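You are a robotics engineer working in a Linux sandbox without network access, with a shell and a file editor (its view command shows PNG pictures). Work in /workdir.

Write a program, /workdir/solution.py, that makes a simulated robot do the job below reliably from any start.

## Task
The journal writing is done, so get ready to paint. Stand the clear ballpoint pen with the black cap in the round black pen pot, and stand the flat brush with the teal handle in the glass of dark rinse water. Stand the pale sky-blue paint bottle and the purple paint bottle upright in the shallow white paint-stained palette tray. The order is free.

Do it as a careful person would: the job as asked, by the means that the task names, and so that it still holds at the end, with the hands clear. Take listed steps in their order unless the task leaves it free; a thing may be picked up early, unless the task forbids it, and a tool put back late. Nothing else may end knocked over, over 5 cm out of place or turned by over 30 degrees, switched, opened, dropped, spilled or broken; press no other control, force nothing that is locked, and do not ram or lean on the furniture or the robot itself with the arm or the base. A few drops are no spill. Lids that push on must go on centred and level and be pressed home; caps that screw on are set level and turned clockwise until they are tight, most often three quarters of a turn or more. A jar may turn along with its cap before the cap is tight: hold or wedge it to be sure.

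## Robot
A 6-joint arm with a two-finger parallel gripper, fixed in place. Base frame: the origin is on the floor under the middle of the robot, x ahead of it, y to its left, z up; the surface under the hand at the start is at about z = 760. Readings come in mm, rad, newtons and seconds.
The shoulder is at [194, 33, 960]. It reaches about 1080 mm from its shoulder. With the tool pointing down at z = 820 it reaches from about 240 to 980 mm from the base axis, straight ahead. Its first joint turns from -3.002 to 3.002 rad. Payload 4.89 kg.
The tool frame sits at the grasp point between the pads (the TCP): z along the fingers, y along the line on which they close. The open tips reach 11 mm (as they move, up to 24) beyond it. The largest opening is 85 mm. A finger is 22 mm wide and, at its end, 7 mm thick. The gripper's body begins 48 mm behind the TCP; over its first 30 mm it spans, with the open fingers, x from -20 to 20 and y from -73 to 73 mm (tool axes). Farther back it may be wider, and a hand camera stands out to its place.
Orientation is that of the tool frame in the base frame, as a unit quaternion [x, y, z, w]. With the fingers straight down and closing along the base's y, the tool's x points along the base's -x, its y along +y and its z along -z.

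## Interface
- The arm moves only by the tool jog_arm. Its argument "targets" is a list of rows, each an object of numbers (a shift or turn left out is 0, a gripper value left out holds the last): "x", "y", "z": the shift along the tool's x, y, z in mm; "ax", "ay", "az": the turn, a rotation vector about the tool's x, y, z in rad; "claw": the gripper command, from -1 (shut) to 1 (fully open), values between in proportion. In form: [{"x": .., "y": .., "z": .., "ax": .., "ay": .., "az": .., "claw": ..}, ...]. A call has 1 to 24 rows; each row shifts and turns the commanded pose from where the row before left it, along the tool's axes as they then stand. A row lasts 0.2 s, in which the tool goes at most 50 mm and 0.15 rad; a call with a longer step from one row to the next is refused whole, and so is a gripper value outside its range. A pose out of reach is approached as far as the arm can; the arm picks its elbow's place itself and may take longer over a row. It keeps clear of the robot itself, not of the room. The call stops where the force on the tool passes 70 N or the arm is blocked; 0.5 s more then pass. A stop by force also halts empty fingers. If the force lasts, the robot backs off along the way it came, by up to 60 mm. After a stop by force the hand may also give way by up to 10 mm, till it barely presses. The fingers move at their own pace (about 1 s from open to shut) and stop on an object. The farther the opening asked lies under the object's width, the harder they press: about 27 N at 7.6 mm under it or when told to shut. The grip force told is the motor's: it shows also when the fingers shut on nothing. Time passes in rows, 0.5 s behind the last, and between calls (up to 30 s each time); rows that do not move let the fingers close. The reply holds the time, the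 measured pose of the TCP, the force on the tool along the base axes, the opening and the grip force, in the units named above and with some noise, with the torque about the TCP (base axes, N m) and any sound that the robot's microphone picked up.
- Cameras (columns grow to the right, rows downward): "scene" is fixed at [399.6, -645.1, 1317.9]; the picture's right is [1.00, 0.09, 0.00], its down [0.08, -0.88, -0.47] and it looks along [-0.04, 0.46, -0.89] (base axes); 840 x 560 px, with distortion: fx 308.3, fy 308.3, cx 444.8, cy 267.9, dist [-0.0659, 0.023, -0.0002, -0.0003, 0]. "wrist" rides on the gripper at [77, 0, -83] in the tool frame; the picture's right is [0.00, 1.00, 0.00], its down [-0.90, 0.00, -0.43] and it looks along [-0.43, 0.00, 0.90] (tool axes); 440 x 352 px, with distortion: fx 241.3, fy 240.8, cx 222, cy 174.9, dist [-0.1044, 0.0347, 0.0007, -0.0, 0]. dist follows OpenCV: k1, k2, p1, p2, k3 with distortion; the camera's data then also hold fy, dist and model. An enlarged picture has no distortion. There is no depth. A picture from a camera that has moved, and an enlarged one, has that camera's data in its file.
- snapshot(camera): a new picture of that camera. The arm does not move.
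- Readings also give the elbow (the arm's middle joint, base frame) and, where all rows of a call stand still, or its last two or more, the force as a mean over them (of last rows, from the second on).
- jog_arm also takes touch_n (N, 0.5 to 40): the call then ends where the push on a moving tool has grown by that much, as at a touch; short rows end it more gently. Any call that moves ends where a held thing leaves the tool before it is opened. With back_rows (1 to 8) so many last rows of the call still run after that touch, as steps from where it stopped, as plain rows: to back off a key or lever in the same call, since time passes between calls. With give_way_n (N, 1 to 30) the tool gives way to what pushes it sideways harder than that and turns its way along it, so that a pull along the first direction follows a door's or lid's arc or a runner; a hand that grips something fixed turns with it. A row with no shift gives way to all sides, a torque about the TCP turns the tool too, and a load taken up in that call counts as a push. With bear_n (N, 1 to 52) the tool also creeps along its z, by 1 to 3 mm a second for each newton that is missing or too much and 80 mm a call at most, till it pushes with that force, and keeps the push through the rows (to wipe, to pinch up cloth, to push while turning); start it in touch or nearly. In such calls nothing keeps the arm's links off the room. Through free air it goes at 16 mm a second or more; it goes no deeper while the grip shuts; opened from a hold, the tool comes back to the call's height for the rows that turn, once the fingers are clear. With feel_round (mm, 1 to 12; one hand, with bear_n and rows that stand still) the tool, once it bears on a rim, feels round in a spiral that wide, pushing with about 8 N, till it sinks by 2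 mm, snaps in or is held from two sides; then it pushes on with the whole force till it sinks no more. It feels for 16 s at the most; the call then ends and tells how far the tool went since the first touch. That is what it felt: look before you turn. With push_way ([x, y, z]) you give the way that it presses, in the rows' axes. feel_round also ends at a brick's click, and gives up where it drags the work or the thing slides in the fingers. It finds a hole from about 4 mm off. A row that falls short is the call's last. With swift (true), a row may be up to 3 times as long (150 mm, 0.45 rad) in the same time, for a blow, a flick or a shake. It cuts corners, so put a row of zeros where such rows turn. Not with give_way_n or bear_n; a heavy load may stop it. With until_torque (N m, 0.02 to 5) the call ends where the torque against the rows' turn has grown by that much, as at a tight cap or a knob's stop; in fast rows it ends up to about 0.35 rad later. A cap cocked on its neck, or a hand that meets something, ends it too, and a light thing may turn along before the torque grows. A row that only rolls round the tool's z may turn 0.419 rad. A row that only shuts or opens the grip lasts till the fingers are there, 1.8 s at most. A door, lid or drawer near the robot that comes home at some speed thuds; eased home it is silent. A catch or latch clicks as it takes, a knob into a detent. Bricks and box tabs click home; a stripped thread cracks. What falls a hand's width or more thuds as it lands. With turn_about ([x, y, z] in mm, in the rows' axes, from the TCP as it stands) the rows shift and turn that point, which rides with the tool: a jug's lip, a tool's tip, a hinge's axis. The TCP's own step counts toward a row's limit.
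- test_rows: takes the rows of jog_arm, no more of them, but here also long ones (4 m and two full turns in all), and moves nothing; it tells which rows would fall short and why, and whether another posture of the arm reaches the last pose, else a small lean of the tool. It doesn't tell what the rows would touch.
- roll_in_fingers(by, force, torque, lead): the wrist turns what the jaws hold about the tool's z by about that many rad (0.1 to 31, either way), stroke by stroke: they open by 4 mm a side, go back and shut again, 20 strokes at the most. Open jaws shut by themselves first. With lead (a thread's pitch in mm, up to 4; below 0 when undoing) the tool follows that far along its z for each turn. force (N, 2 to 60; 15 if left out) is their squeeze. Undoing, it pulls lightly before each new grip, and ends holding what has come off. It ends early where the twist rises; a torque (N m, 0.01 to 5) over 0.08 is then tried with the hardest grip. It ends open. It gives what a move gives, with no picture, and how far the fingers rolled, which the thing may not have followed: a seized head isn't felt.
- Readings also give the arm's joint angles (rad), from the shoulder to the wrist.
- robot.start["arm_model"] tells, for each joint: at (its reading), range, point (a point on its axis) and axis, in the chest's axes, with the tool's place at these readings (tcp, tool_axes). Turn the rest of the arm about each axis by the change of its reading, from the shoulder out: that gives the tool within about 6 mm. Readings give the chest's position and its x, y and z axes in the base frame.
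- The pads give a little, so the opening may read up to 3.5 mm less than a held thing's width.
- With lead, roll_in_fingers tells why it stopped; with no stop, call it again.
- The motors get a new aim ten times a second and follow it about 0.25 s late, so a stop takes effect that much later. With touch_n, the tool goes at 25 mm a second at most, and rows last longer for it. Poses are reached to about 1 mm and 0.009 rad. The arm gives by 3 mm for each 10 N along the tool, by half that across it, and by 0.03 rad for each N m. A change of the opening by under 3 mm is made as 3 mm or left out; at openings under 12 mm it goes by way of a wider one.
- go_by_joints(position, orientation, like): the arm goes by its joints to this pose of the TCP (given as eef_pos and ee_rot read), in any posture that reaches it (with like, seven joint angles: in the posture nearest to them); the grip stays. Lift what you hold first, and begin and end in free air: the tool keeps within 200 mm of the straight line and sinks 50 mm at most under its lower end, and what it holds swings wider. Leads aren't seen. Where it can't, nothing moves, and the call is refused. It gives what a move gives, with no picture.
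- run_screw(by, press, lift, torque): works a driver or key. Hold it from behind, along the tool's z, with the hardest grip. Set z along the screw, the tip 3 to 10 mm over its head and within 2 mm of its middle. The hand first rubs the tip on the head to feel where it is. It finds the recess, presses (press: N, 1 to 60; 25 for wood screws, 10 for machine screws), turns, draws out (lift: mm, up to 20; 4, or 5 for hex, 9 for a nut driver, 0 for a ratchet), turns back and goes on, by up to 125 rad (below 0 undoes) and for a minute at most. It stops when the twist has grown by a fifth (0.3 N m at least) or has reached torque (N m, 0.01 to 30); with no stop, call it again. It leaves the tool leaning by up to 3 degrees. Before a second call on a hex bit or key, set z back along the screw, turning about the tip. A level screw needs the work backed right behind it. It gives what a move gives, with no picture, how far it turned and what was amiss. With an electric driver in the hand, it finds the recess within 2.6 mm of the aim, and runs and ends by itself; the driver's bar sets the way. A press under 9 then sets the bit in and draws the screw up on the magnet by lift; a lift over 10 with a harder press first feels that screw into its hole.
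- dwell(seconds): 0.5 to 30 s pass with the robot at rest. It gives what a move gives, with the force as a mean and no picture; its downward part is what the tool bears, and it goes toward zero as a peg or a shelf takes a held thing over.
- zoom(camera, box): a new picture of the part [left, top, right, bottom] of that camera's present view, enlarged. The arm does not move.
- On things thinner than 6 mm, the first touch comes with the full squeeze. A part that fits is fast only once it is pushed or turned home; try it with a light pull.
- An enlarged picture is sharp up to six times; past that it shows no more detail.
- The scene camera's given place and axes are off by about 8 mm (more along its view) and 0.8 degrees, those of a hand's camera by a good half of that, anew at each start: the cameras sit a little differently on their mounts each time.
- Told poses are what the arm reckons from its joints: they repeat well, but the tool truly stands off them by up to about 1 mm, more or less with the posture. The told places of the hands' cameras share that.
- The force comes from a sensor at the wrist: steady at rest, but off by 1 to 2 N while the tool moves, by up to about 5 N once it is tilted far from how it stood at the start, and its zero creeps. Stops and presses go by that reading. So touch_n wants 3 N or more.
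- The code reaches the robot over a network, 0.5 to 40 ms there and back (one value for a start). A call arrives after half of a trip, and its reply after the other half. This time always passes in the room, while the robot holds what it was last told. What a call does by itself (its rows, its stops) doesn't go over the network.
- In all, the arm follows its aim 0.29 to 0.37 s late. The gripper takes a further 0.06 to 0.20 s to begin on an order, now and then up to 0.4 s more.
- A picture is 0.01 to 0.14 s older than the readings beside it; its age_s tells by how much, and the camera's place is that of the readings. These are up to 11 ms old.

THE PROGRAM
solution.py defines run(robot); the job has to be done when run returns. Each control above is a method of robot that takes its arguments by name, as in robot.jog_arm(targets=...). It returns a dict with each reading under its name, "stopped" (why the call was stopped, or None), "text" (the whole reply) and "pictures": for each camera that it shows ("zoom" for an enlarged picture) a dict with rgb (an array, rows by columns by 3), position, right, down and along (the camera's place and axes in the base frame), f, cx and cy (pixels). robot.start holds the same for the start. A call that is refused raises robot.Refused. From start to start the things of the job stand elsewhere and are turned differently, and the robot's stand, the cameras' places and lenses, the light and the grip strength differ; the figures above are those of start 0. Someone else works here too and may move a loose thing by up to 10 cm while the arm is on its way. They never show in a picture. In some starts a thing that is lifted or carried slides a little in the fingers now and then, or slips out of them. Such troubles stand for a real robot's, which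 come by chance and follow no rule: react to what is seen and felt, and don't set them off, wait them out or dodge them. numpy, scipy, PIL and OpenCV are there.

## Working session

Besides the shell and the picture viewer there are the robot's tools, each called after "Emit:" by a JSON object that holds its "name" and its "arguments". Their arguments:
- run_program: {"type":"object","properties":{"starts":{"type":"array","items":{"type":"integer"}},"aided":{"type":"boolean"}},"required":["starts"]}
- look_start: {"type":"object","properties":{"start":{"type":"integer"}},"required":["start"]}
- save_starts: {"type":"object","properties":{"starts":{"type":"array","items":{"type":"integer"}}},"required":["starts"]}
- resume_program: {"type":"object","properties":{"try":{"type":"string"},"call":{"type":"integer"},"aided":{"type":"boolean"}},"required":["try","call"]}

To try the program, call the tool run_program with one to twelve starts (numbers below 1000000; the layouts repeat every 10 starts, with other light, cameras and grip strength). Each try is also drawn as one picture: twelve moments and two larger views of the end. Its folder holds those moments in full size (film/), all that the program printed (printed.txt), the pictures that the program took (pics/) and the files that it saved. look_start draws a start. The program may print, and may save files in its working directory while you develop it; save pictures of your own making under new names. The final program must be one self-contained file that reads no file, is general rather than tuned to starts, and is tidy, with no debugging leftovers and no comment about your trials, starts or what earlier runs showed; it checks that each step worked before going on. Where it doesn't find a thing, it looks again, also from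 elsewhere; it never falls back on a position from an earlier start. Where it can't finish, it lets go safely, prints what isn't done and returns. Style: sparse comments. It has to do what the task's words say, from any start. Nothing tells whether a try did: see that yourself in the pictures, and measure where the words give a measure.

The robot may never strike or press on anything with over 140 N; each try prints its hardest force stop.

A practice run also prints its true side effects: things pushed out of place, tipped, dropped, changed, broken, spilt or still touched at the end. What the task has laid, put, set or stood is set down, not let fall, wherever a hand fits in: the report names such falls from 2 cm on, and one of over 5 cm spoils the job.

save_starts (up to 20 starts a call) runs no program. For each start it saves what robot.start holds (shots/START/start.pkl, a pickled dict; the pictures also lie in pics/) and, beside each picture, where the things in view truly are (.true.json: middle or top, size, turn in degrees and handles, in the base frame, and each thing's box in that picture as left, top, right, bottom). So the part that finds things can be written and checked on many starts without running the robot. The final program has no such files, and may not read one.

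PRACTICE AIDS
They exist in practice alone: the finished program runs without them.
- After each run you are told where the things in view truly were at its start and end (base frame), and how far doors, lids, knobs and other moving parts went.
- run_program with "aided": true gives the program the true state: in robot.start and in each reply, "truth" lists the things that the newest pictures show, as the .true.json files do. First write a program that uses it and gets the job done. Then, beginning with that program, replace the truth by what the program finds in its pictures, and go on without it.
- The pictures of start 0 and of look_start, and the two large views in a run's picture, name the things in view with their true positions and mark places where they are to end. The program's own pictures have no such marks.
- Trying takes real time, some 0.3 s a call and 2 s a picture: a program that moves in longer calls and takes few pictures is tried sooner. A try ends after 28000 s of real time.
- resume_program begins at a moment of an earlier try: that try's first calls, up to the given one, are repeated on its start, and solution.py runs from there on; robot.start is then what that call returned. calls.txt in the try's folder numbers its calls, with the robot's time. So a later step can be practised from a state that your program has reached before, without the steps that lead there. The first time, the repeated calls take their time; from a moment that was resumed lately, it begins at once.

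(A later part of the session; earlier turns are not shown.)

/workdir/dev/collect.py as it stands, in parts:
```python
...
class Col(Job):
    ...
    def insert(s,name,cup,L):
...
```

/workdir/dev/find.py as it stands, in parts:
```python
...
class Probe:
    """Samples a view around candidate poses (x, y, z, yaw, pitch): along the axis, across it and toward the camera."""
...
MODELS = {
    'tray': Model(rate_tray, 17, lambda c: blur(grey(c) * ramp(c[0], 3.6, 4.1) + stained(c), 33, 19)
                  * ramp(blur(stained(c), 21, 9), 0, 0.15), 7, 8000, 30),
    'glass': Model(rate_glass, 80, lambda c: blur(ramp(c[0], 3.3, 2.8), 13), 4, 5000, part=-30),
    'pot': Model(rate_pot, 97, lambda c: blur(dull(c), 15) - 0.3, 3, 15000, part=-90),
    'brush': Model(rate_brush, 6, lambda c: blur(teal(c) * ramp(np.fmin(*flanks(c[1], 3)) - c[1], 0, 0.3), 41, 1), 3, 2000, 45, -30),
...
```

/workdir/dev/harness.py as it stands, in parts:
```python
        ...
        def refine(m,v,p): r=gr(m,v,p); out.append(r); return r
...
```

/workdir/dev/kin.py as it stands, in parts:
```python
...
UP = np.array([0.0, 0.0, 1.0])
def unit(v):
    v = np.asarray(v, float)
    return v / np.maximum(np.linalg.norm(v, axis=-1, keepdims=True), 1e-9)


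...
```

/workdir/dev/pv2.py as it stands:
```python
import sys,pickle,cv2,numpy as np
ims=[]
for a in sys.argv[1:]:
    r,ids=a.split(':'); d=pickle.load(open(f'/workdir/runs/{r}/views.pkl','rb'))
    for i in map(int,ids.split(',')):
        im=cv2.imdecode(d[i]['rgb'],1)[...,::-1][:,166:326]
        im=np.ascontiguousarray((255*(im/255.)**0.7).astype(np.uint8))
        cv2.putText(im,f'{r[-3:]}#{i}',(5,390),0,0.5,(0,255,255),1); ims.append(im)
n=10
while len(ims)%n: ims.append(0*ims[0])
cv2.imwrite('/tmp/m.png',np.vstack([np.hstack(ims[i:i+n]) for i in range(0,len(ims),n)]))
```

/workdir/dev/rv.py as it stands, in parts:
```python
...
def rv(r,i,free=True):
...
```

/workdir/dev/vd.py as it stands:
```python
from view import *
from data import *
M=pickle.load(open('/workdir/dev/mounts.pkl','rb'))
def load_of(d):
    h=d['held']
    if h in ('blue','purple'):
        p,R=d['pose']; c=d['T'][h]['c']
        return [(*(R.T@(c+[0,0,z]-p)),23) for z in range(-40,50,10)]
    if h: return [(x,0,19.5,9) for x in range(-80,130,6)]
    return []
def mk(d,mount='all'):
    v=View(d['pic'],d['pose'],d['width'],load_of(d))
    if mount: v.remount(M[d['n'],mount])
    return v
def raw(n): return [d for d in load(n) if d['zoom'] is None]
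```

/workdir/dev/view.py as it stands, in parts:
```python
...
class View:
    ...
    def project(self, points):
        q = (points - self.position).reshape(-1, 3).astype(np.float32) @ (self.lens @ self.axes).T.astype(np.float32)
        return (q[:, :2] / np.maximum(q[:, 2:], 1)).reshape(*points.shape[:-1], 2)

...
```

Emit:
{"name": "run_program", "arguments": {"starts": [246,241,242,247,248,245], "aided": true}}

```text
start 246: the program ran to its end; ended at 1897 s after 1276 calls; force stops 0; side effects: pen was dropped, not set down; picture: runs/025_start246/film.png
truly, at the start (base frame, mm): ballpoint pen middle [674.0, -261.0, 768.0], turned -130.0 degrees; pen pot middle [439.0, -506.0, 809.0], turned 111.0 degrees; flat brush middle [559.0, -395.0, 765.0], turned 92.0 degrees; rinse glass middle [540.0, -70.0, 800.0], turned 61.0 degrees; paint bottle middle [873.0, 253.0, 807.0], turned 82.0 degrees; palette tray top [382.0, -22.0, 764.0], turned -86.0 degrees; paint bottle middle [899.0, 230.0, 807.0], turned -28.0 degrees; pen cap middle [631.0, -315.0, 769.0], turned -130.0 degrees
truly, at the end (base frame, mm): ballpoint pen middle [410.0, -395.0, 765.0], turned -5.0 degrees; pen pot middle [439.0, -506.0, 809.0], turned 111.0 degrees; pen cap middle [403.0, -463.0, 767.0], turned -5.0 degrees; kraft art board middle [632.0, -555.0, 761.0], turned 3.0 degrees; wooden stamp middle [655.0, -720.0, 773.0], turned -93.0 degrees
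truly, parts that move: journal front pages turns from 0 (shut) to 183 (open) degrees: 180.8 at the start, 180.8 to 180.8 on the way, 180.8 at the end; blue paint flip lid turns from 0 (shut) to 150 (open) degrees: -0 at the start, -0 to 0.5 on the way, -0 at the end; purple paint flip lid turns from 0 (shut) to 150 (open) degrees: -0 at the start, -0 to 0.2 on the way, 0 at the end; pink paint flip lid turns from 0 (shut) to 150 (open) degrees: -0 at the start, -0 to -0 on the way, -0 at the end; pink clip jaw turns from 0 (shut) to 34 (open) degrees: 11.9 at the start, 11.9 to 11.9 on the way, 11.9 at the end; written journal page turns from 0 (shut) to 181 (open) degrees: -0 at the start, -0 to -0 on the way, -0 at the end; stamp case lid turns from 0 (shut) to 175 (open) degrees: -0 at the start, -0 to -0 on the way, -0 at the end; heat tool switch slides from 0 (shut) to 12 (open) mm: 0 at the start, 0 to 0 on the way, 0 at the end
the blue slipped out of the fingers; looking for it
the pen slipped out of the fingers; looking for it
the pen was not found
there is no way for the arm
there is no way for the arm
there is no way for the arm
there is no way for the arm
there is no way for the arm
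there is no way for the arm
there is no way for the arm
there is no way for the arm
there is no way for the arm
there is no way for the arm
there is no way for the arm
there is no way for the arm
there is no way for the arm
Not done: the pen is not standing in the pot.

start 241: the program ran to its end; ended at 437 s after 313 calls; force stops 0; side effects: none; picture: runs/025_start241/film.png
truly, at the start (base frame, mm): ballpoint pen middle [327.0, -696.0, 768.0], turned -175.0 degrees; pen pot middle [45.0, -702.0, 809.0], turned -79.0 degrees; flat brush middle [148.0, -469.0, 765.0], turned -25.0 degrees; rinse glass middle [385.0, -358.0, 800.0], turned -10.0 degrees; paint bottle middle [832.0, -474.0, 807.0], turned 37.0 degrees; palette tray top [574.0, -59.0, 764.0], turned 139.0 degrees; paint bottle middle [833.0, -508.0, 807.0], turned -73.0 degrees; palette tray middle [574.0, -59.0, 769.0], turned 139.0 degrees; pebble picture offcut middle [683.0, -237.0, 764.0], its own corners [[678.0, -216.0, 764.0], [665.0, -225.0, 764.0], [687.0, -258.0, 763.0], [700.0, -249.0, 764.0]], 100% lying open; cream paper sheet middle [746.0, -233.0, 763.0], its own corners [[741.0, -137.0, 763.0], [651.0, -216.0, 763.0], [750.0, -329.0, 763.0], [840.0, -249.0, 763.0]], 100% lying open; night picture middle [752.0, -244.0, 764.0], its own corners [[763.0, -206.0, 764.0], [714.0, -241.0, 764.0], [742.0, -282.0, 764.0], [791.0, -247.0, 764.0]], 100% lying open; tree picture middle [770.0, -286.0, 765.0], its own corners [[837.0, -255.0, 764.0], [713.0, -238.0, 764.0], [703.0, -318.0, 763.0], [826.0, -334.0, 766.0]], 100% lying open; white art board middle [909.0, -88.0, 761.0], turned -49.0 degrees; lake picture middle [809.0, -319.0, 765.0], its own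 corners [[854.0, -284.0, 764.0], [759.0, -290.0, 764.0], [763.0, -354.0, 764.0], [858.0, -349.0, 764.0]], 100% lying open; grey paper scrap middle [812.0, -324.0, 764.0], its own corners [[825.0, -264.0, 764.0], [751.0, -331.0, 764.0], [798.0, -383.0, 764.0], [872.0, -317.0, 764.0]], 100% lying open; white paper sheet middle [831.0, -340.0, 763.0], its own corners [[857.0, -254.0, 763.0], [744.0, -318.0, 764.0], [805.0, -427.0, 763.0], [918.0, -363.0, 763.0]], 100% lying open
truly, at the end (base frame, mm): ballpoint pen middle [40.0, -699.0, 822.0], turned 128.0 degrees; pen pot middle [45.0, -702.0, 809.0], turned -79.0 degrees; flat brush middle [371.0, -387.0, 845.0], turned 71.0 degrees; rinse glass middle [385.0, -358.0, 800.0], turned -10.0 degrees; paint bottle middle [603.0, -85.0, 808.0], turned 140.0 degrees; palette tray top [574.0, -59.0, 764.0], turned 139.0 degrees; paint bottle middle [543.0, -37.0, 808.0], turned 46.0 degrees; pen cap middle [3.0, -683.0, 878.0], turned 128.0 degrees; kraft art board middle [90.0, -875.0, 761.0], turned -42.0 degrees; paint towel middle [298.0, -834.0, 774.0], its own corners [[329.0, -726.0, 766.0], [318.0, -728.0, 772.0], [307.0, -720.0, 776.0], [332.0, -731.0, 783.0]], 27% lying open; wooden stamp middle [-10.0, -1008.0, 773.0], turned -138.0 degrees; wooden stamp middle [43.0, -1061.0, 773.0], turned -131.0 degrees
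truly, parts that move: journal front pages turns from 0 (shut) to 183 (open) degrees: 180.8 at the start, 180.8 to 180.8 on the way, 180.8 at the end; blue paint flip lid turns from 0 (shut) to 150 (open) degrees: -0 at the start, -0 to -0 on the way, -0 at the end; pink paint flip lid turns from 0 (shut) to 150 (open) degrees: -0 at the start, -0 to -0 on the way, -0 at the end; pink clip jaw turns from 0 (shut) to 34 (open) degrees: 11.9 at the start, 11.9 to 11.9 on the way, 11.9 at the end; purple paint flip lid turns from 0 (shut) to 150 (open) degrees: -0 at the start, -0 to 0.1 on the way, -0 at the end; written journal page turns from 0 (shut) to 181 (open) degrees: -0 at the start, -0 to -0 on the way, -0 at the end; stamp case lid turns from 0 (shut) to 175 (open) degrees: -0 at the start, -0 to -0 on the way, -0 at the end
the purple slipped out of the fingers; looking for it
the brush slipped out of the fingers; looking for it
Done: the pen, the brush and both bottles are in their places.

start 242: the program ran to its end; ended at 524 s after 372 calls; force stops 0; side effects: none; picture: runs/025_start242/film.png
truly, at the start (base frame, mm): ballpoint pen middle [724.0, -261.0, 768.0], turned -130.0 degrees; pen pot middle [455.0, -536.0, 809.0], turned 73.0 degrees; flat brush middle [494.0, -277.0, 765.0], turned -174.0 degrees; rinse glass middle [417.0, -156.0, 800.0], turned 93.0 degrees; paint bottle middle [923.0, 253.0, 807.0], turned 82.0 degrees; palette tray top [449.0, 186.0, 764.0], turned -106.0 degrees; paint bottle middle [949.0, 230.0, 807.0], turned -28.0 degrees
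truly, at the end (base frame, mm): ballpoint pen middle [449.0, -536.0, 823.0], turned 156.0 degrees; pen pot middle [455.0, -536.0, 809.0], turned 73.0 degrees; flat brush middle [441.0, -134.0, 844.0], turned -138.0 degrees; rinse glass middle [417.0, -156.0, 800.0], turned 93.0 degrees; paint bottle middle [458.0, 223.0, 808.0], turned 180.0 degrees; palette tray top [449.0, 186.0, 764.0], turned -106.0 degrees; paint bottle middle [438.0, 147.0, 808.0], turned -40.0 degrees; pen cap middle [410.0, -542.0, 878.0], turned 156.0 degrees; kraft art board middle [682.0, -555.0, 761.0], turned 3.0 degrees; wooden stamp middle [705.0, -720.0, 773.0], turned -93.0 degrees; wooden stamp middle [780.0, -720.0, 773.0], turned -86.0 degrees; paint towel middle [800.0, -379.0, 774.0], its own corners [[745.0, -281.0, 766.0], [740.0, -290.0, 772.0], [727.0, -292.0, 776.0], [752.0, -282.0, 783.0]], 27% lying open
truly, parts that move: journal front pages turns from 0 (shut) to 183 (open) degrees: 180.8 at the start, 180.8 to 180.8 on the way, 180.8 at the end; blue paint flip lid turns from 0 (shut) to 150 (open) degrees: -0 at the start, -0 to -0 on the way, -0 at the end; purple paint flip lid turns from 0 (shut) to 150 (open) degrees: -0 at the start, -0 to -0 on the way, -0 at the end; pink paint flip lid turns from 0 (shut) to 150 (open) degrees: -0 at the start, -0 to -0 on the way, -0 at the end; pink clip jaw turns from 0 (shut) to 34 (open) degrees: 11.9 at the start, 11.9 to 11.9 on the way, 11.9 at the end; written journal page turns from 0 (shut) to 181 (open) degrees: -0 at the start, -0 to -0 on the way, -0 at the end; stamp case lid turns from 0 (shut) to 175 (open) degrees: -0 at the start, -0 to -0 on the way, -0 at the end; blank journal page turns from 0 (shut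) to 181 (open) degrees: -0 at the start, -0 to -0 on the way, -0 at the end
the purple slipped out of the fingers; looking for it
the purple slipped out of the fingers; looking for it
the pen has shifted in the fingers
the pen has shifted in the fingers
the pen has shifted in the fingers
the pen has shifted in the fingers
the pen does not stay put in the fingers
Done: the pen, the brush and both bottles are in their places.

start 247: the program ran to its end; ended at 495 s after 393 calls; force stops 0; side effects: none; picture: runs/025_start247/film.png
truly, at the start (base frame, mm): ballpoint pen middle [624.0, -261.0, 768.0], turned -130.0 degrees; pen pot middle [384.0, -568.0, 809.0], turned -1.0 degrees; flat brush middle [298.0, -370.0, 765.0], turned -75.0 degrees; rinse glass middle [348.0, -79.0, 800.0], turned 60.0 degrees; paint bottle middle [823.0, 253.0, 807.0], turned 82.0 degrees; palette tray top [386.0, 229.0, 764.0], turned -82.0 degrees; paint bottle middle [849.0, 230.0, 807.0], turned -28.0 degrees; pen cap middle [581.0, -315.0, 769.0], turned -130.0 degrees
truly, at the end (base frame, mm): ballpoint pen middle [379.0, -566.0, 822.0], turned 154.0 degrees; pen pot middle [384.0, -568.0, 809.0], turned -1.0 degrees; flat brush middle [332.0, -107.0, 844.0], turned 59.0 degrees; rinse glass middle [348.0, -79.0, 800.0], turned 60.0 degrees; paint bottle middle [381.0, 265.0, 808.0], turned 114.0 degrees; palette tray top [386.0, 229.0, 764.0], turned -82.0 degrees; paint bottle middle [392.0, 210.0, 808.0], turned 113.0 degrees; pen cap middle [338.0, -565.0, 878.0], turned 154.0 degrees; kraft art board middle [582.0, -555.0, 761.0], turned 3.0 degrees; wooden stamp middle [605.0, -720.0, 773.0], turned -93.0 degrees; wooden stamp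 middle [680.0, -720.0, 773.0], turned -86.0 degrees; wooden stamp middle [655.0, -790.0, 773.0], turned -84.0 degrees; paint towel middle [700.0, -379.0, 774.0], its own corners [[645.0, -281.0, 766.0], [640.0, -290.0, 772.0], [627.0, -292.0, 776.0], [652.0, -282.0, 783.0]], 27% lying open
truly, parts that move: journal front pages turns from 0 (shut) to 183 (open) degrees: 180.8 at the start, 180.8 to 180.8 on the way, 180.8 at the end; written journal page turns from 0 (shut) to 181 (open) degrees: -0 at the start, -0 to -0 on the way, -0 at the end; pink clip jaw turns from 0 (shut) to 34 (open) degrees: 11.9 at the start, 11.9 to 12.2 on the way, 11.9 at the end; blue paint flip lid turns from 0 (shut) to 150 (open) degrees: -0 at the start, -0 to -0 on the way, -0 at the end; purple paint flip lid turns from 0 (shut) to 150 (open) degrees: -0 at the start, -0 to -0 on the way, -0 at the end; pink paint flip lid turns from 0 (shut) to 150 (open) degrees: -0 at the start, -0 to -0 on the way, -0 at the end; stamp case lid turns from 0 (shut) to 175 (open) degrees: -0 at the start, -0 to -0 on the way, -0 at the end; heat tool switch slides from 0 (shut) to 12 (open) mm: 0 at the start, 0 to 0 on the way, 0 at the end
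the blue slipped out of the fingers; looking for it
the purple slipped out of the fingers; looking for it
the brush slipped out of the fingers; looking for it
Done: the pen, the brush and both bottles are in their places.

start 248: the program ran to its end; ended at 529 s after 411 calls; force stops 0; side effects: purple paint was dropped, not set down; paint bottle was let fall 15 cm into its place; picture: runs/025_start248/film.png
truly, at the start (base frame, mm): ballpoint pen middle [674.0, -311.0, 768.0], turned -130.0 degrees; pen pot middle [367.0, -571.0, 809.0], turned 104.0 degrees; flat brush middle [386.0, -468.0, 765.0], turned 168.0 degrees; rinse glass middle [487.0, -127.0, 800.0], turned 18.0 degrees; paint bottle middle [873.0, 203.0, 807.0], turned 82.0 degrees; palette tray top [439.0, 81.0, 764.0], turned -58.0 degrees; paint bottle middle [898.0, 180.0, 807.0], turned -28.0 degrees; pen cap middle [631.0, -365.0, 769.0], turned -130.0 degrees
truly, at the end (base frame, mm): ballpoint pen middle [361.0, -567.0, 823.0], turned -160.0 degrees; pen pot middle [367.0, -571.0, 809.0], turned 105.0 degrees; flat brush middle [508.0, -103.0, 844.0], turned -129.0 degrees; rinse glass middle [487.0, -127.0, 800.0], turned 18.0 degrees; paint bottle middle [419.0, 110.0, 808.0], turned 14.0 degrees; paint bottle middle [458.0, 44.0, 808.0], turned 157.0 degrees; pen cap middle [322.0, -563.0, 879.0], turned -160.0 degrees; kraft art board middle [632.0, -605.0, 761.0], turned 3.0 degrees; wooden stamp middle [655.0, -770.0, 773.0], turned -93.0 degrees
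truly, parts that move: journal front pages turns from 0 (shut) to 183 (open) degrees: 180.8 at the start, 180.8 to 180.8 on the way, 180.8 at the end; pink clip jaw turns from 0 (shut) to 34 (open) degrees: 11.9 at the start, 11.9 to 11.9 on the way, 11.9 at the end; blue paint flip lid turns from 0 (shut) to 150 (open) degrees: -0 at the start, -0 to 0.7 on the way, -0 at the end; purple paint flip lid turns from 0 (shut) to 150 (open) degrees: -0 at the start, -0 to 0.2 on the way, -0 at the end; pink paint flip lid turns from 0 (shut) to 150 (open) degrees: -0 at the start, -0 to -0 on the way, -0 at the end; written journal page turns from 0 (shut) to 181 (open) degrees: -0 at the start, -0 to -0 on the way, -0 at the end; blank journal page turns from 0 (shut) to 181 (open) degrees: -0 at the start, -0 to -0 on the way, -0 at the end; stamp case lid turns from 0 (shut) to 175 (open) degrees: -0 at the start, -0 to -0 on the way, -0 at the end
the blue slipped out of the fingers; looking for it
the purple slipped out of the fingers; looking for it
the brush slipped out of the fingers; looking for it
Done: the pen, the brush and both bottles are in their places.

start 245: the program ran to its end; ended at 382 s after 288 calls; force stops 0; side effects: none; picture: runs/025_start245/film.png
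truly, at the start (base frame, mm): ballpoint pen middle [674.0, -211.0, 768.0], turned -130.0 degrees; pen pot middle [368.0, -457.0, 809.0], turned 174.0 degrees; flat brush middle [391.0, -219.0, 765.0], turned -127.0 degrees; rinse glass middle [490.0, 86.0, 800.0], turned -87.0 degrees; paint bottle middle [873.0, 303.0, 807.0], turned 82.0 degrees; palette tray top [434.0, 318.0, 764.0], turned -82.0 degrees; paint bottle middle [898.0, 280.0, 807.0], turned -28.0 degrees; palette tray middle [434.0, 318.0, 769.0], turned -82.0 degrees; pebble picture offcut middle [600.0, 365.0, 764.0], its own corners [[582.0, 377.0, 764.0], [579.0, 361.0, 764.0], [618.0, 353.0, 763.0], [621.0, 369.0, 764.0]], 100% lying open; cream paper sheet middle [642.0, 413.0, 763.0], its own corners [[571.0, 477.0, 763.0], [564.0, 357.0, 763.0], [713.0, 348.0, 763.0], [721.0, 468.0, 763.0]], 100% lying open; night picture middle [655.0, 409.0, 764.0], its own corners [[635.0, 443.0, 764.0], [625.0, 384.0, 764.0], [674.0, 376.0, 764.0], [685.0, 435.0, 764.0]], 100% lying open
truly, at the end (base frame, mm): ballpoint pen middle [362.0, -454.0, 822.0], turned 162.0 degrees; pen pot middle [368.0, -457.0, 809.0], turned 174.0 degrees; flat brush middle [492.0, 118.0, 844.0], turned -95.0 degrees; rinse glass middle [490.0, 86.0, 800.0], turned -87.0 degrees; paint bottle middle [437.0, 280.0, 808.0], turned 40.0 degrees; palette tray top [434.0, 318.0, 764.0], turned -82.0 degrees; paint bottle middle [428.0, 354.0, 808.0], turned 116.0 degrees; pen cap middle [322.0, -453.0, 878.0], turned 162.0 degrees; kraft art board middle [632.0, -505.0, 761.0], turned 3.0 degrees; wooden stamp middle [655.0, -670.0, 773.0], turned -93.0 degrees
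truly, parts that move: journal front pages turns from 0 (shut) to 183 (open) degrees: 180.8 at the start, 180.8 to 180.8 on the way, 180.8 at the end; written journal page turns from 0 (shut) to 181 (open) degrees: -0 at the start, -0 to -0 on the way, -0 at the end; blue paint flip lid turns from 0 (shut) to 150 (open) degrees: -0 at the start, -0 to 0.1 on the way, -0 at the end; pink paint flip lid turns from 0 (shut) to 150 (open) degrees: -0 at the start, -0 to -0 on the way, -0 at the end; purple paint flip lid turns from 0 (shut) to 150 (open) degrees: -0 at the start, -0 to 0.1 on the way, -0 at the end; pink clip jaw turns from 0 (shut) to 34 (open) degrees: 11.9 at the start, 11.9 to 11.9 on the way, 11.9 at the end; stamp case lid turns from 0 (shut) to 175 (open) degrees: -0 at the start, -0 to -0 on the way, -0 at the end; heat tool switch slides from 0 (shut) to 12 (open) mm: 0 at the start, 0 to 0 on the way, 0 at the end
the purple slipped out of the fingers; looking for it
Done: the pen, the brush and both bottles are in their places.
```

```bash
cd /workdir/runs; awk '/FORCED DROP pen/{f=1} f' 025_start246/log.txt | grep -E "FORCED|examine \(pen|locate \(pen|>> pick|!!" | cut -c1-130 | head -30; echo; awk '/>> pick \(pen/{f=1} f' 025_start242/log.txt | grep -v examine | cut -c1-130 | head -48
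```

```text
FORCED DROP pen [ 383. -468. 1093.]
  !! examine (pot [439.7, -506.2, 857.0, 0.0, 90.0]) Dropped('the pen slipped out of the fingers')
  !! locate (pot) Dropped('the pen slipped out of the fingers')
>> pick (pen)
   examine (pen [382.5, -467.7, 760.0, 0.0, 0.0]) -> (0.00 None None)
   examine (pen [1008.7, -393.5, 768.0, 2.9, 0.0]) -> (0.54 [996.4, -391.9, 768.0, 2.0, 0.0] _)
   examine (pen [1068.6, -113.4, 768.0, 288.1, 0.0]) -> (0.53 [1054.2, -109.9, 768.0, 284.3, 0.0] _)
   examine (pen [746.1, 290.4, 768.0, 337.3, 0.0]) -> (0.43 [746.9, 290.3, 768.0, 337.3, 0.0] _)
   examine (pen [606.6, 319.9, 768.0, 176.5, 0.0]) -> (0.42 [747.2, 291.0, 768.0, 337.7, 0.0] _)
   examine (pen [745.0, 285.5, 768.0, 335.7, 0.0]) -> (0.44 [748.0, 290.5, 768.0, 338.5, 0.0] _)
   examine (pen [1061.2, -79.1, 768.0, 110.8, 0.0]) -> (0.57 [1054.2, -115.0, 768.0, 284.0, 0.0] _)
   examine (pen [1076.2, -143.6, 768.0, 97.0, 0.0]) -> (0.00 None None)
   examine (pen [988.2, -391.7, 768.0, 175.1, 0.0]) -> (0.00 None None)
  !! locate (pen) Trouble('the pen was not found')
  !! pick (pen) Trouble('the pen was not found')
>> pick (pen)
   examine (pen [673.8, -261.8, 768.0, 50.4, 0.0]) -> (0.00 None None)
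   examine (pen [1072.3, -123.0, 768.0, 101.0, 0.0]) -> (0.49 [1054.1, -110.3, 768.0, 284.1, 0.0] _)
   examine (pen [744.4, 285.3, 768.0, 335.1, 0.0]) -> (0.42 [747.8, 290.8, 768.0, 338.1, 0.0] _)
   examine (pen [1061.8, -78.6, 768.0, 109.4, 0.0]) -> (0.54 [1054.2, -114.8, 768.0, 284.0, 0.0] _)
   examine (pen [1007.2, -393.7, 768.0, 3.0, 0.0]) -> (0.70 [998.6, -394.6, 768.0, 2.7, 0.0] _)
   examine (pen [1067.7, -112.9, 768.0, 288.4, 0.0]) -> (0.44 [1052.6, -106.1, 768.0, 284.1, 0.0] _)
   examine (pen [747.1, 289.1, 768.0, 339.4, 0.0]) -> (0.43 [746.8, 289.2, 768.0, 337.1, 0.0] _)
   examine (pen [815.7, 260.4, 768.0, 345.9, 0.0]) -> (0.44 [748.6, 292.0, 768.0, 338.4, 0.0] _)
   locate (pen) -> ([998.6, -394.6, 768.0, 2.7, 0.0] _)
  !! pick (pen) Trouble('there is no way for the arm')
>> pick (pen)
   examine (pen [998.6, -394.6, 768.0, 2.7, 0.0]) -> (0.52 [999.9, -392.1, 768.0, 1.8, 0.0] _)
   examine (pen [1002.2, -394.6, 768.0, 3.2, 0.0]) -> (0.71 [998.1, -395.0, 768.0, 2.6, 0.0] _)
   locate (pen) -> ([998.1, -395.0, 768.0, 2.6, 0.0] _)

>> pick (pen)
      t=371.5 p=[689.8, -216.4, 976.5] a=[128.0, -14.0] w=85.2 g=0.1 F=[-0.9, 0.6, -0.9]  
      #61 real 565s 
   locate (pen) -> ([725.1, -260.5, 768.0, 49.5, 0.0] _)
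      t=381.4 p=[687.4, -305.9, 882.1] a=[-131.0, -0.0] w=85.2 g=0.1 F=[-0.1, 0.3, -0.4]  
      #62 real 578s 
   follow_up pen (1.00 [724.5, -260.0, 768.0, 50.0, 0.0]) ok
      t=383.8 p=[686.7, -305.3, 881.9] a=[-130.0, -0.0] w=30.4 g=0.0 F=[-0.2, 0.6, -0.3]  
      t=387.0 p=[687.0, -305.2, 819.5] a=[-130.0, -0.0] w=30.4 g=0.1 F=[0.2, 0.4, -0.3]  
      #63 real 584s 
   follow_up pen (1.00 [723.3, -261.2, 768.0, 49.6, 0.0]) ok
      t=389.6 p=[686.4, -304.8, 801.8] a=[-130.0, -0.0] w=30.4 g=0.0 F=[-0.2, 0.8, 0.2]  
      t=392.6 p=[686.6, -305.0, 786.7] a=[-130.0, -0.0] w=30.4 g=0.1 F=[0.0, 0.5, 0.2] stopped in row 13: TOUCH 
      t=394.9 p=[686.3, -305.1, 787.6] a=[-130.0, -0.0] w=12.8 g=36.9 F=[0.3, 0.5, -0.2]  
      t=396.3 p=[686.3, -304.8, 847.0] a=[-130.0, -0.0] w=12.8 g=36.6 F=[0.0, 0.7, -0.8]  
   pick (pen) -> None
      t=401.2 p=[472.9, -422.9, 1096.6] a=[142.0, -14.0] w=12.8 g=36.6 F=[-0.4, 1.2, -1.2]  
      #64 real 608s 
   locate (pot) -> ([456.3, -534.5, 857.0, 0.0, 90.0] _)
>> stand_stick (pen [456.3, -534.5, 857.0, 0.0, 90.0] False)
      t=405.9 p=[404.7, -539.1, 1009.8] a=[-175.0, 59.0] w=12.8 g=36.6 F=[1.6, -1.7, 4.4]  
      #65 real 620s 
   hold pen 131 [131.   0.  34.] 6
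      t=409.1 p=[406.2, -538.9, 1012.1] a=[-175.0, 53.0] w=12.8 g=36.5 F=[1.7, -1.1, 4.4]  
      #66 real 629s 
   hold pen 131 [132.   0.  16.] -1
      t=412.5 p=[405.0, -538.9, 1009.3] a=[-175.0, 60.0] w=12.8 g=36.4 F=[2.1, -1.3, 4.8]  
      #67 real 639s 
   hold pen 132 [132.   0.  35.] 6
      t=416.1 p=[405.0, -538.9, 1013.3] a=[-175.0, 53.0] w=12.8 g=37.0 F=[1.7, -1.1, 4.7]  
      #68 real 647s 
   hold pen 133 [133.   0.  16.] -2
  !! stand_stick (pen [456.3, -534.5, 857.0, 0.0, 90.0] False) Trouble('the pen does not stay put in the fingers')
>> put_back ()
      t=422.3 p=[687.2, -306.1, 931.5] a=[-130.0, -0.0] w=12.8 g=36.5 F=[0.1, 0.5, -0.1]  
      t=431.1 p=[687.2, -306.2, 787.6] a=[-130.0, 0.0] w=12.8 g=36.7 F=[0.4, 0.5, 0.6] stopped in row 14: TOUCH 
      t=432.3 p=[687.1, -306.1, 787.5] a=[-130.0, 0.0] w=32.4 g=0.0 F=[0.3, 0.5, -0.3]  
      t=433.7 p=[687.3, -306.1, 852.0] a=[-130.0, 0.0] w=32.4 g=0.0 F=[-0.1, 0.6, -0.3]  
   put_back () -> None
>> is_home (pen)
      t=437.7 p=[403.2, -527.4, 976.5] a=[173.0, -14.0] w=85.2 g=0.1 F=[-0.5, 1.1, -1.7]  
      #69 real 687s 
   locate (pot) -> ([455.9, -536.0, 857.0, 0.0, 90.0] _)
   leaning 0.11 with last 0.09
   is_home (pen) -> False
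>> pick (pen)
      t=442.5 p=[691.4, -303.0, 976.3] a=[-128.0, -14.0] w=85.2 g=0.0 F=[-0.1, 0.5, -1.2]  
      #70 real 693s 
```

```bash
cd /workdir/dev; awk '/FORCED DROP pen/{f=1} f' ../runs/025_start246/log.txt | grep -E "real |examine \(pen" | cut -c1-110 | head -14; grep -n -B2 -m1 "0.70 \[998" ../runs/025_start246/log.txt | cut -c1-100
```

```text
      #90 real 770s 
      #91 real 774s 
      #92 real 780s 
   examine (pen [382.5, -467.7, 760.0, 0.0, 0.0]) -> (0.00 None None)
      #93 real 784s 
      #94 real 791s 
      #95 real 801s 
      #96 real 806s 
      #97 real 811s 
      #98 real 815s 
      #99 real 820s 
      #100 real 825s 
      #101 real 830s 
      #102 real 836s 
520-      t=876.0 p=[954.6, -288.3, 972.3] a=[112.0, -30.0] w=85.2 g=0.1 F=[-0.1, -0.3, 0.4]  
521-      #171 real 1327s 
522:   examine (pen [1007.2, -393.7, 768.0, 3.0, 0.0]) -> (0.70 [998.6, -394.6, 768.0, 2.7, 0.0] _)
```

```bash
cd /workdir/dev; python pv2.py 025_start246:91,92,93,171 025_start242:65,66; cat rv.py
```

```text
"""Rebuild Views from a run's views.pkl."""
import sys; sys.path.insert(0,'/workdir/dev')
import pickle,cv2,numpy as np,functools
from eyes import *
@functools.lru_cache(4)
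def run(r): return pickle.load(open(f'/workdir/runs/{r}/views.pkl','rb'))
def rv(r,i,free=True):
    d=run(r)[i]; v=View.__new__(View); v.rgb=rgb=cv2.imdecode(d['rgb'],1)
    r_, g, b = np.log(cv2.GaussianBlur(rgb.astype(np.float32), (0, 0), 0.7) + 8).transpose(2, 0, 1)
    v.whole = np.dstack([(r_ + g + b) / 3, r_ - g, g - b]); v.lens,v.axes,v.position=d['lens'],d['axes'],d['position']
    v.free=np.unpackbits(d['free'])[:rgb.shape[0]*rgb.shape[1]].reshape(rgb.shape[:2]).astype(bool)
    v.colours=np.where(v.free[...,None],v.whole,np.float32('nan')) if free else v.whole
    if 'pose' in d: v.pose=d['pose']
    v.extra=d
    return v
```

View /tmp/m.png

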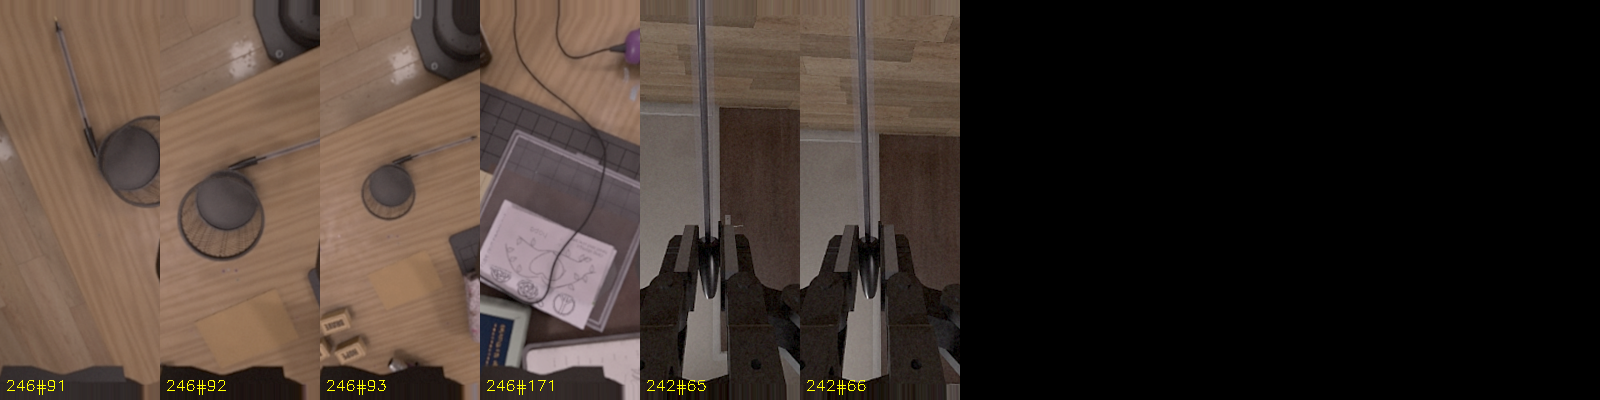

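```bash
cd /workdir/dev; cat data.py ev.py; sed -n 1,122p collect.py | head -130; ls ../data | head -30; du -sh ../data ../runs; df -h /workdir | tail -1
```

```text
import pickle,glob,cv2,numpy as np,os
def load(n):
    D=pickle.load(open(f'/workdir/data/{n}.pkl','rb'))
    for i,d in enumerate(D):
        d['pic']['rgb']=cv2.imdecode(d['pic']['rgb'],1); d['id']=f'{n}/{i}'; d['n']=n
    return D
def starts(): return sorted(int(os.path.basename(f)[:-4]) for f in glob.glob('/workdir/data/*.pkl'))
def show(ims,labels=None,cols=4,scale=1.0,gamma=0.8,out='/tmp/m.png'):
    ims=[cv2.resize(i,None,fx=scale,fy=scale,interpolation=cv2.INTER_AREA if scale<1 else cv2.INTER_CUBIC) for i in ims]
    h=max(i.shape[0] for i in ims); w=max(i.shape[1] for i in ims)
    W=np.zeros((h*((len(ims)+cols-1)//cols),w*cols,3),'u1')
    for k,i in enumerate(ims):
        if i.ndim==2: i=np.dstack([i]*3)
        i=np.ascontiguousarray((255*(np.clip(i,0,255)/255.)**gamma).astype('u1')[...,::-1])
        if labels: cv2.putText(i,str(labels[k]),(2,11),0,0.4,(0,255,255),1)
        W[k//cols*h:k//cols*h+i.shape[0],k%cols*w:k%cols*w+i.shape[1]]=i
    cv2.imwrite(out,W)
import sys,time; sys.path.insert(0,'/workdir/dev')
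from vd import *
from find import *
from collections import defaultdict
import multiprocessing as mp
cv2.setNumThreads(1)
KEY={'tray':'palette tray','glass':'rinse glass','pot':'pen pot','brush':'flat brush','pen':'ballpoint pen'}
def truth(name,T):
    k=KEY.get(name,name.replace('lying ',''))
    if k not in T: return None
    t=T[k]; c=t['c']; yaw=None
    if name=='pen':
        if 'pen cap' not in T or c[2]>800: return None
        u=c-T['pen cap']['c']; yaw=np.arctan2(u[1],u[0])
    if name=='brush':
        if c[2]>800: return None
        yaw=t['yaw']
    if name=='tray': yaw=t['yaw']
    if name in PAINTS and (t['tilt']>20 or c[2]>820): return None
    if name.startswith('lying'):
        if t['tilt']<60 or 'lid' not in t: return None
        u=t['lid']-c; yaw=np.arctan2(u[1],u[0])
    return c,yaw
def one(a):
    n,name,tags=a; D=raw(n); out=[]; m=MODELS[name]
    for d in D:
        if not any(d['tag'].startswith(t) for t in tags): continue
        v=mk(d,'survey' if d['tag']=='survey0' else 'all'); t0=time.time()
        mid=v.position+v.axes[2]*(v.position[2]-780)/max(-v.axes[2,2],.7)*[.5,.5,1]
        F=m.search(v,mid,1.0*(v.position[2]-740)+40,3); dt=time.time()-t0
        tr=truth(name,d['T']); vis=0; hit=None; fp=(0,None)
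        if tr and d['held']!=KEY.get(name,name):
            c,yaw=tr; ext={'pen':85,'brush':90,'tray':100}.get(name,15 if name in PAINTS else 35); u=heading(yaw or 0); w=np.cross(UP,u)*{'tray':55,'pot':35,'glass':35}.get(name,2)
            P=np.array([c*[1,1,0]+[0,0,m.height]+s*ext*u+k*w for s in np.linspace(-1,1,7) for k in(-1,1)])
            vis=np.isfinite(v.sample(P[None])[0]).mean()
        for s,p in F:
            if tr and np.linalg.norm(p[:2]-tr[0][:2])<(25 if name in('pen','brush','tray') else 18):
                if hit is None:
                    e=p[:2]-tr[0][:2]; dy=0
                    if tr[1] is not None:
                        u=heading(tr[1])[:2]; e=np.array([e@u,e@[-u[1],u[0]]]); dy=wrap(p[3]-tr[1])
                        if name=='tray': dy=wrap(2*dy)/2
                    hit=(s,e,np.degrees(dy),p)
            elif s>fp[0]: fp=(s,p)
        dist=np.linalg.norm(v.position-tr[0]) if tr else 0
        out.append(dict(id=d['id'],tag=d['tag'],vis=vis,hit=hit,fp=fp,dt=dt,dist=dist,tr=tr))
    return out
def crop(id,p,name):
    n,i=map(int,id.split('/')); d=load(n)[i]; v=mk(d); px=v.project(np.array([[p[0],p[1],MODELS[name].height]]))[0]
    im=v.rgb.copy(); cv2.circle(im,tuple(px.round().astype(int).tolist()),2,(0,255,0),-1)
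    if len(p)>3 and MODELS[name].turns>0:
        q=v.project(np.array([p[:3]+60*heading(p[3])]))[0]; cv2.circle(im,tuple(q.round().astype(int).tolist()),2,(255,0,0),-1)
    return cv2.getRectSubPix(im,(220,220),tuple(map(float,px)))
if __name__=='__main__':
    tags=sys.argv[2].split(',') if len(sys.argv)>2 else ['survey','look']
    ims=[];L=[]
    for name in sys.argv[1].split(','):
        with mp.Pool(2) as P: R=sum(P.map(one,[(n,name,tags) for n in starts()]),[])
        pickle.dump(R,open(f'/tmp/ev_{name}.pkl','wb'))
        print('==',name,len(R),'views, mean time',np.mean([r['dt'] for r in R]).round(2))
        V=[r for r in R if r['vis']>=(0.9 if len(sys.argv)<4 else float(sys.argv[3]))]
        for lab,S in (('near',[r for r in V if r['dist']<380]),('far',[r for r in V if r['dist']>=380])):
            if not S: continue
            H=[r['hit'] for r in S if r['hit']]
            print(' ',lab,len(S),'scores',np.percentile([r['hit'][0] if r['hit'] else 0 for r in S],[0,5,20,50,100]).round(2),'err',*([np.percentile([abs(h[1][k]) for h in H],[50,95,100]).round(1) for k in (0,1)]+[np.percentile([abs(h[2]) for h in H],[50,95,100]).round(1)] if H else []))
        print('  false',np.percentile([r['fp'][0] for r in R],[50,90,97,100]).round(2))
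        for r in sorted(V,key=lambda r:(r['hit'][0] if r['hit'] else 0)+(r['dist']>380)*.2)[:8]:
            ims.append(crop(r['id'],r['hit'][3] if r['hit'] else r['tr'][0],name)); L.append(f"T {r['id']} {r['hit'][0] if r['hit'] else 0:.2f} d{r['dist']:.0f}")
        for r in sorted(R,key=lambda r:-r['fp'][0])[:8]:
            if r['fp'][1] is not None: ims.append(crop(r['id'],r['fp'][1],name)); L.append(f"F {r['id']} {r['fp'][0]:.2f}")
    show(ims,L,8,1,0.7)
from aided import *
import pickle, os, cv2
class Col(Job):
    def robot_truth(s,r):
        bs=[t for t in r['truth'] if t['name']=='paint bottle']
        lids={t['name'].split()[0]:np.array(t['centre']) for t in r['truth'] if t['name'].endswith('flip lid')}
        left=[]; used=set()
        for t in bs:
            c=np.array(t['centre']); n=None
            for k in ('blue','purple','pink'):
                if k in s.T and np.linalg.norm(s.T[k]['c']-c)<6 and k not in used: n=k
            if n: used.add(n); s.T[n]=dict(c=c,yaw=np.radians(t['yaw']),tilt=t['tilt'])
            else: left.append(t)
        for t in left:
            c=np.array(t['centre']); n=None
            if 'blue' not in s.T: n='blue'
            elif 'purple' not in s.T: n='purple'
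            elif 'pink' not in s.T and np.linalg.norm(c-s.T['purple']['c'])<40 and s.moving is None: n='pink'
            elif s.moving in ('blue','purple') and s.moving not in used and (bs.index(t)<2): n=s.moving
            if n: used.add(n); s.T[n]=dict(c=c,yaw=np.radians(t['yaw']),tilt=t['tilt'])
        for k,c in lids.items():
            if k in s.T: s.T[k]['lid']=c
        for t in r['truth']:
            n=t['name']
            if n=='palette tray' and 'top' not in t: continue
            if n in ('ballpoint pen','pen cap','pen pot','rinse glass','flat brush','palette tray'):
                s.T[n]=dict(c=np.array(t.get('centre',t.get('top'))),yaw=np.radians(t['yaw']),tilt=t.get('tilt'))
    moving=None
    def shot(s,tag,box=None,cam='wrist'):
        r=s.robot.snapshot(camera=cam) if box is None else s.robot.zoom(camera=cam,box=box)
        s.robot_truth(r); pic=list(r['pictures'].values())[0]
        s.data.append(dict(tag=tag,pic=pic,pose=s.arm.measured(),width=s.arm.width,held=s.held,T={k:dict(v) for k,v in s.T.items()},zoom=box))
    def survey(s,tag):
        inner=[(az,483,1120,-15) for az in (-75,-25,25)]; outer=[(az,720,1080,10) for az in (40,0,-40,-80)]
        for az,r,z,tilt in inner+outer:
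            az=np.radians(az)
            s.arm.travel(np.array([60,0,z])+r*heading(az),tool_axes(az,np.radians(tilt)),1050,width=85)
            s.shot(tag)
    def look(s,name,tag,h,jit=35,tilts=(-15,-5,5)):
        c=s.T[name]['c']; rng=s.rng
        for k in range(40):
            az=np.arctan2(c[1],c[0]-60); yaw=az+rng.uniform(-1,1)*(2.6 if k<20 else .5); tilt=np.radians(rng.choice(tilts)+(15 if k>25 else 0))
            R=tool_axes(yaw,tilt); d=R@unit([-0.25,0,1]); aim=c+[*rng.uniform(-jit,jit,2),0]
            p=aim+d*h/d[2]-R@[77,0,-83]
            poses=s.arm.chain.solve(p,R)[1]>0.05 and s.arm.route(p,R,990)
            if poses: break
        else: return
        s.arm.follow(poses,width=None if s.held else 85); s.shot(tag+':'+name); s.shot(tag+'z:'+name,[90,10,350,218])
    def looks(s,tag,names):
        for n in names:
            if s.T[n]['c'][2]>750: s.look(n,tag,s.rng.uniform(240,300))
    def take_bottle(s,name):
        arm=s.arm; c=s.T[name]['c'].copy(); s.moving=name
        yaw,tilt=grid(np.radians(np.arange(0,360,5)),np.radians([0,10,20,30,40]))
        R=tool_axes(yaw,tilt); g=np.array([c[0],c[1],763+60.])
        pts=np.stack([g-90*R[:,:,2],g-45*R[:,:,2],g+0*R[:,:,2],g+[0,0,60]+0*R[:,:,2]],1)
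        i=s.best(pts,R,50,s.posts([name]),np.abs(tilt-0.2),want=6)
        arm.travel(pts[i,0],R[i],960,width=52); s.shot('pre:'+name); arm.shift(g,20); s.shot('at:'+name); arm.grip(0); s.held=name; s.shot('held:'+name)
        arm.shift(g+[0,0,60],15); return tilt[i]
    def take_stick(s,name):
        arm=s.arm; c=s.T[name]['c']; s.moving=name
        u=heading(s.T[name]['yaw']) if name=='flat brush' else unit((c-s.T['pen cap']['c'])*[1,1,0])
        hold=c+(-20 if name=='flat brush' else -58)*u
        for dy in (0,.1,-.1,.2,-.2):
            R=tool_axes(np.arctan2(-u[1],-u[0])+dy); g=hold*[1,1,0]+[0,0,c[2]-5+24]
            poses=arm.route(g+[0,0,90],R,960,then=[g])
            if poses: break
        else: return False
        arm.follow(poses,width=85); s.shot('pre:'+name); arm.shift(g+[0,0,12],25,width=32); s.shot('at:'+name)
        arm.shift(g-[0,0,6],1.5,touch_n=4); arm.shift(arm.p+[0,0,.7],2.5); arm.grip(0); s.held=name; s.shot('held:'+name)
        arm.shift(arm.p+[0,0,40],15); return True
    def spot(s):
        b=s.T0['purple']['c']; pen=s.T0['ballpoint pen']['c']
        A=[b,pen,s.T0['palette tray']['c'],s.T0['rinse glass']['c'],s.T0['pen pot']['c'],pen]
        while True:
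            w=s.rng.dirichlet([.5]*6); c=w@np.array(A)
            if all(np.linalg.norm((c-s.T[k]['c'])[:2])>115 for k in ('pen pot','rinse glass','pink','blue','purple') if k in s.T and k!=s.held) and 330<np.hypot(c[0]-60,c[1])<780: return c*[1,1,0]
    def drop(s,tilt,z):
        for _ in range(30):
            c=s.spot()+[0,0,z]; R=tool_axes(np.arctan2(c[1],c[0])+s.rng.uniform(-2.5,2.5),tilt)
            poses=s.arm.route(c,R,950,30)
            if poses: break
        s.arm.follow(poses); s.held=None; s.arm.grip(85); s.arm.shift(s.arm.p+[0,0,70]); s.shot('after')
    def insert(s,name,cup,L):
        arm=s.arm; rim,floor={'pen pot':(858,767),'rinse glass':(840,769)}[cup]; c=s.T[cup]['c'].copy(); lean=np.radians(31); tip_t=np.array([L,0,19.5])
        yaw=np.radians(np.arange(0,360,10)); R=tool_axes(yaw,np.pi/2-lean); h=np.stack([np.cos(yaw),np.sin(yaw),0*yaw],1)
        a=np.array([c[0],c[1],rim+25.])-R@tip_t; e=np.array([c[0],c[1],floor])-h*(rim-floor)*np.tan(lean)/2-R@tip_t
        pts=np.stack([a,a-[0,0,25],e,e-60*R[:,:,2]],1)
        i=s.best(pts,R,32,s.posts([]),0.5*np.random.rand(36),want=15,height=960)
        arm.travel(np.array([c[0],c[1],rim+150.])+10*h[i],tool_axes(yaw[i],0.15),960,step=30); s.shot('over:'+cup)
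        arm.travel(a[i],R[i],900,step=30); arm.shift(a[i]-[0,0,25],15); arm.shift(e[i]+[0,0,15],15); s.shot('in:'+cup)
        arm.shift(e[i]-[0,0,8],1.5,touch_n=3); s.say('touch',arm.p[2]-e[i][2]); arm.shift(arm.p+[0,0,1.5],2.5); s.shot('in:'+cup)
        s.held=None; arm.grip(32); arm.shift(arm.p-60*arm.R[:,2],20); s.shot('left:'+cup)
    def place(s,name,t0,side):
        arm=s.arm; tr=s.T['palette tray']; g=tr['c']+side*38*heading(tr['yaw'])+[0,0,60]
        yaw=np.radians(np.arange(0,360,10)); R=tool_axes(yaw,t0)
        pts=np.stack([g+[0,0,110]+0*R[:,:,2],g+0*R[:,:,2],g-70*R[:,:,2]],1)
        i=s.best(pts,R,55,s.posts([name]),0.5*np.random.rand(36),want=25)
        arm.travel(pts[i,0]+[0,0,30],R[i],950,step=30); s.shot('over:palette tray'); arm.shift(g+[0,0,25],25); s.shot('in:palette tray')
        arm.shift(g-[0,0,10],2.5,touch_n=4); s.held=None; arm.grip(55); arm.shift(arm.p-70*arm.R[:,2],20); s.shot('left:'+name)
def run(robot):
    name=os.path.basename(os.getcwd()); n=int(name.split('start')[1])
    s=Col(robot); s.data=[]; s.rng=np.random.default_rng(n)
    ALL=['blue','palette tray','rinse glass','flat brush','pen pot','ballpoint pen']
    try:
        s.survey('survey0'); s.T0={k:dict(v) for k,v in s.T.items()}
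        s.looks('look',ALL)
        mode=n//10%2
        for b,side in (('blue',1),('purple',-1)):
            t=s.take_bottle(b)
            if mode: s.drop(t+s.rng.uniform(.6,.9),880)
            else: s.place(b,t,side)
            s.look(b,'look1',280)
        for st,cup,L in (('flat brush','rinse glass',120),('ballpoint pen','pen pot',130)):
            if s.take_stick(st):
                if mode: s.drop(0,860)
                else: s.insert(st,cup,L)
        s.survey('survey1')
        s.looks('look1',['blue','purple','flat brush','ballpoint pen']*2 if mode else ['palette tray','rinse glass','pen pot']*2)
    finally:
        for d in s.data: d['pic']['rgb']=cv2.imencode('.png',d['pic']['rgb'])[1]
        pickle.dump(s.data,open(f'/workdir/data/{n}.pkl','wb'))
100.pkl
102.pkl
104.pkl
106.pkl
108.pkl
111.pkl
113.pkl
115.pkl
117.pkl
119.pkl
123.pkl
132.pkl
162M	../data
1.9G	../runs
/dev/vda        252G  3.4G   78G   5% /
```

```bash
cd /workdir/dev; cat > /tmp/t.py <<'E'
import sys; sys.path.insert(0,'/workdir/dev')
from rv import *
np.set_printoptions(precision=2,suppress=True,linewidth=200)
c=np.array([410,-395,765.]); cap=np.array([403,-463,767.]); u=unit((c-cap)*[1,1,0])
pose=np.r_[c[:2],768,np.arctan2(u[1],u[0]),0]
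ims=[]
for i in (91,92,93):
    v=rv('025_start246',i); s,p=MODELS['pen'].refine(v,pose); print(i,s,p)
    at=Probe(v,pose[None]); prof=at(np.linspace(-45,45,10)[:,None],np.arange(-12,13,2.))[:,0].mean(1); print(prof)
    prof=at(np.linspace(-86,-60,5)[:,None],np.arange(-12,13,2.))[:,0].mean(1); print(prof)
    A,B=np.meshgrid(np.arange(-120,110,.25),np.arange(-25,25,.25))
    ims.append(cv2.remap(v.rgb,v.project(pose[:3]+A[...,None]*u+B[...,None]*np.cross(UP,u)),None,cv2.INTER_CUBIC))
cv2.imwrite('/tmp/m.png',(255*(np.vstack(ims)/255.)**.8).astype('u1')[...,::-1])
E
python /tmp/t.py
```

```text
91 0.12194344607783333 [ 409.87 -395.5   768.      1.49    0.  ]
[[4.29 4.27 4.24 4.21 4.27 4.3  4.13 4.21 4.28 4.22 4.19 4.19 4.23]
 [0.34 0.34 0.33 0.33 0.29 0.23 0.22 0.23 0.26 0.31 0.33 0.34 0.34]
 [0.29 0.29 0.29 0.27 0.18 0.08 0.05 0.08 0.16 0.25 0.29 0.3  0.3 ]]
[[3.8  3.79 3.77 3.59 3.29 3.45 3.54 3.45 3.63 4.01 4.11 4.15 4.24]
 [0.26 0.27 0.27 0.26 0.25 0.17 0.16 0.23 0.29 0.29 0.3  0.32 0.32]
 [0.17 0.17 0.17 0.15 0.09 0.03 0.02 0.1  0.21 0.24 0.26 0.28 0.28]]
92 0.13400588002181293 [ 409.66 -397.1   768.      1.49    0.  ]
[[4.32 4.29 4.25 4.23 4.28 4.31 4.2  4.26 4.32 4.25 4.22 4.22 4.25]
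 [0.33 0.34 0.33 0.33 0.28 0.23 0.21 0.22 0.26 0.31 0.33 0.34 0.34]
 [0.3  0.3  0.3  0.27 0.18 0.08 0.05 0.08 0.16 0.25 0.3  0.31 0.31]]
[[3.86 3.85 3.83 3.65 3.35 3.46 3.57 3.47 3.69 4.09 4.2  4.23 4.3 ]
 [0.25 0.26 0.26 0.25 0.24 0.17 0.16 0.22 0.29 0.29 0.3  0.32 0.32]
 [0.17 0.18 0.17 0.16 0.09 0.02 0.02 0.11 0.21 0.23 0.26 0.28 0.28]]
93 0.030668156303427844 [ 411.71 -396.18  768.      1.51    0.  ]
[[4.34 4.31 4.29 4.31 4.35 4.33 4.3  4.34 4.36 4.33 4.29 4.3  4.34]
 [0.33 0.33 0.33 0.31 0.27 0.24 0.24 0.25 0.27 0.3  0.33 0.34 0.33]
 [0.3  0.3  0.28 0.23 0.15 0.1  0.09 0.12 0.18 0.24 0.29 0.3  0.3 ]]
[[3.86 3.85 3.79 3.6  3.44 3.51 3.56 3.62 3.9  4.16 4.26 4.29 4.33]
 [0.26 0.25 0.25 0.25 0.23 0.18 0.2  0.26 0.29 0.29 0.3  0.31 0.31]
 [0.17 0.16 0.16 0.15 0.1  0.05 0.07 0.16 0.22 0.24 0.26 0.28 0.28]]
```

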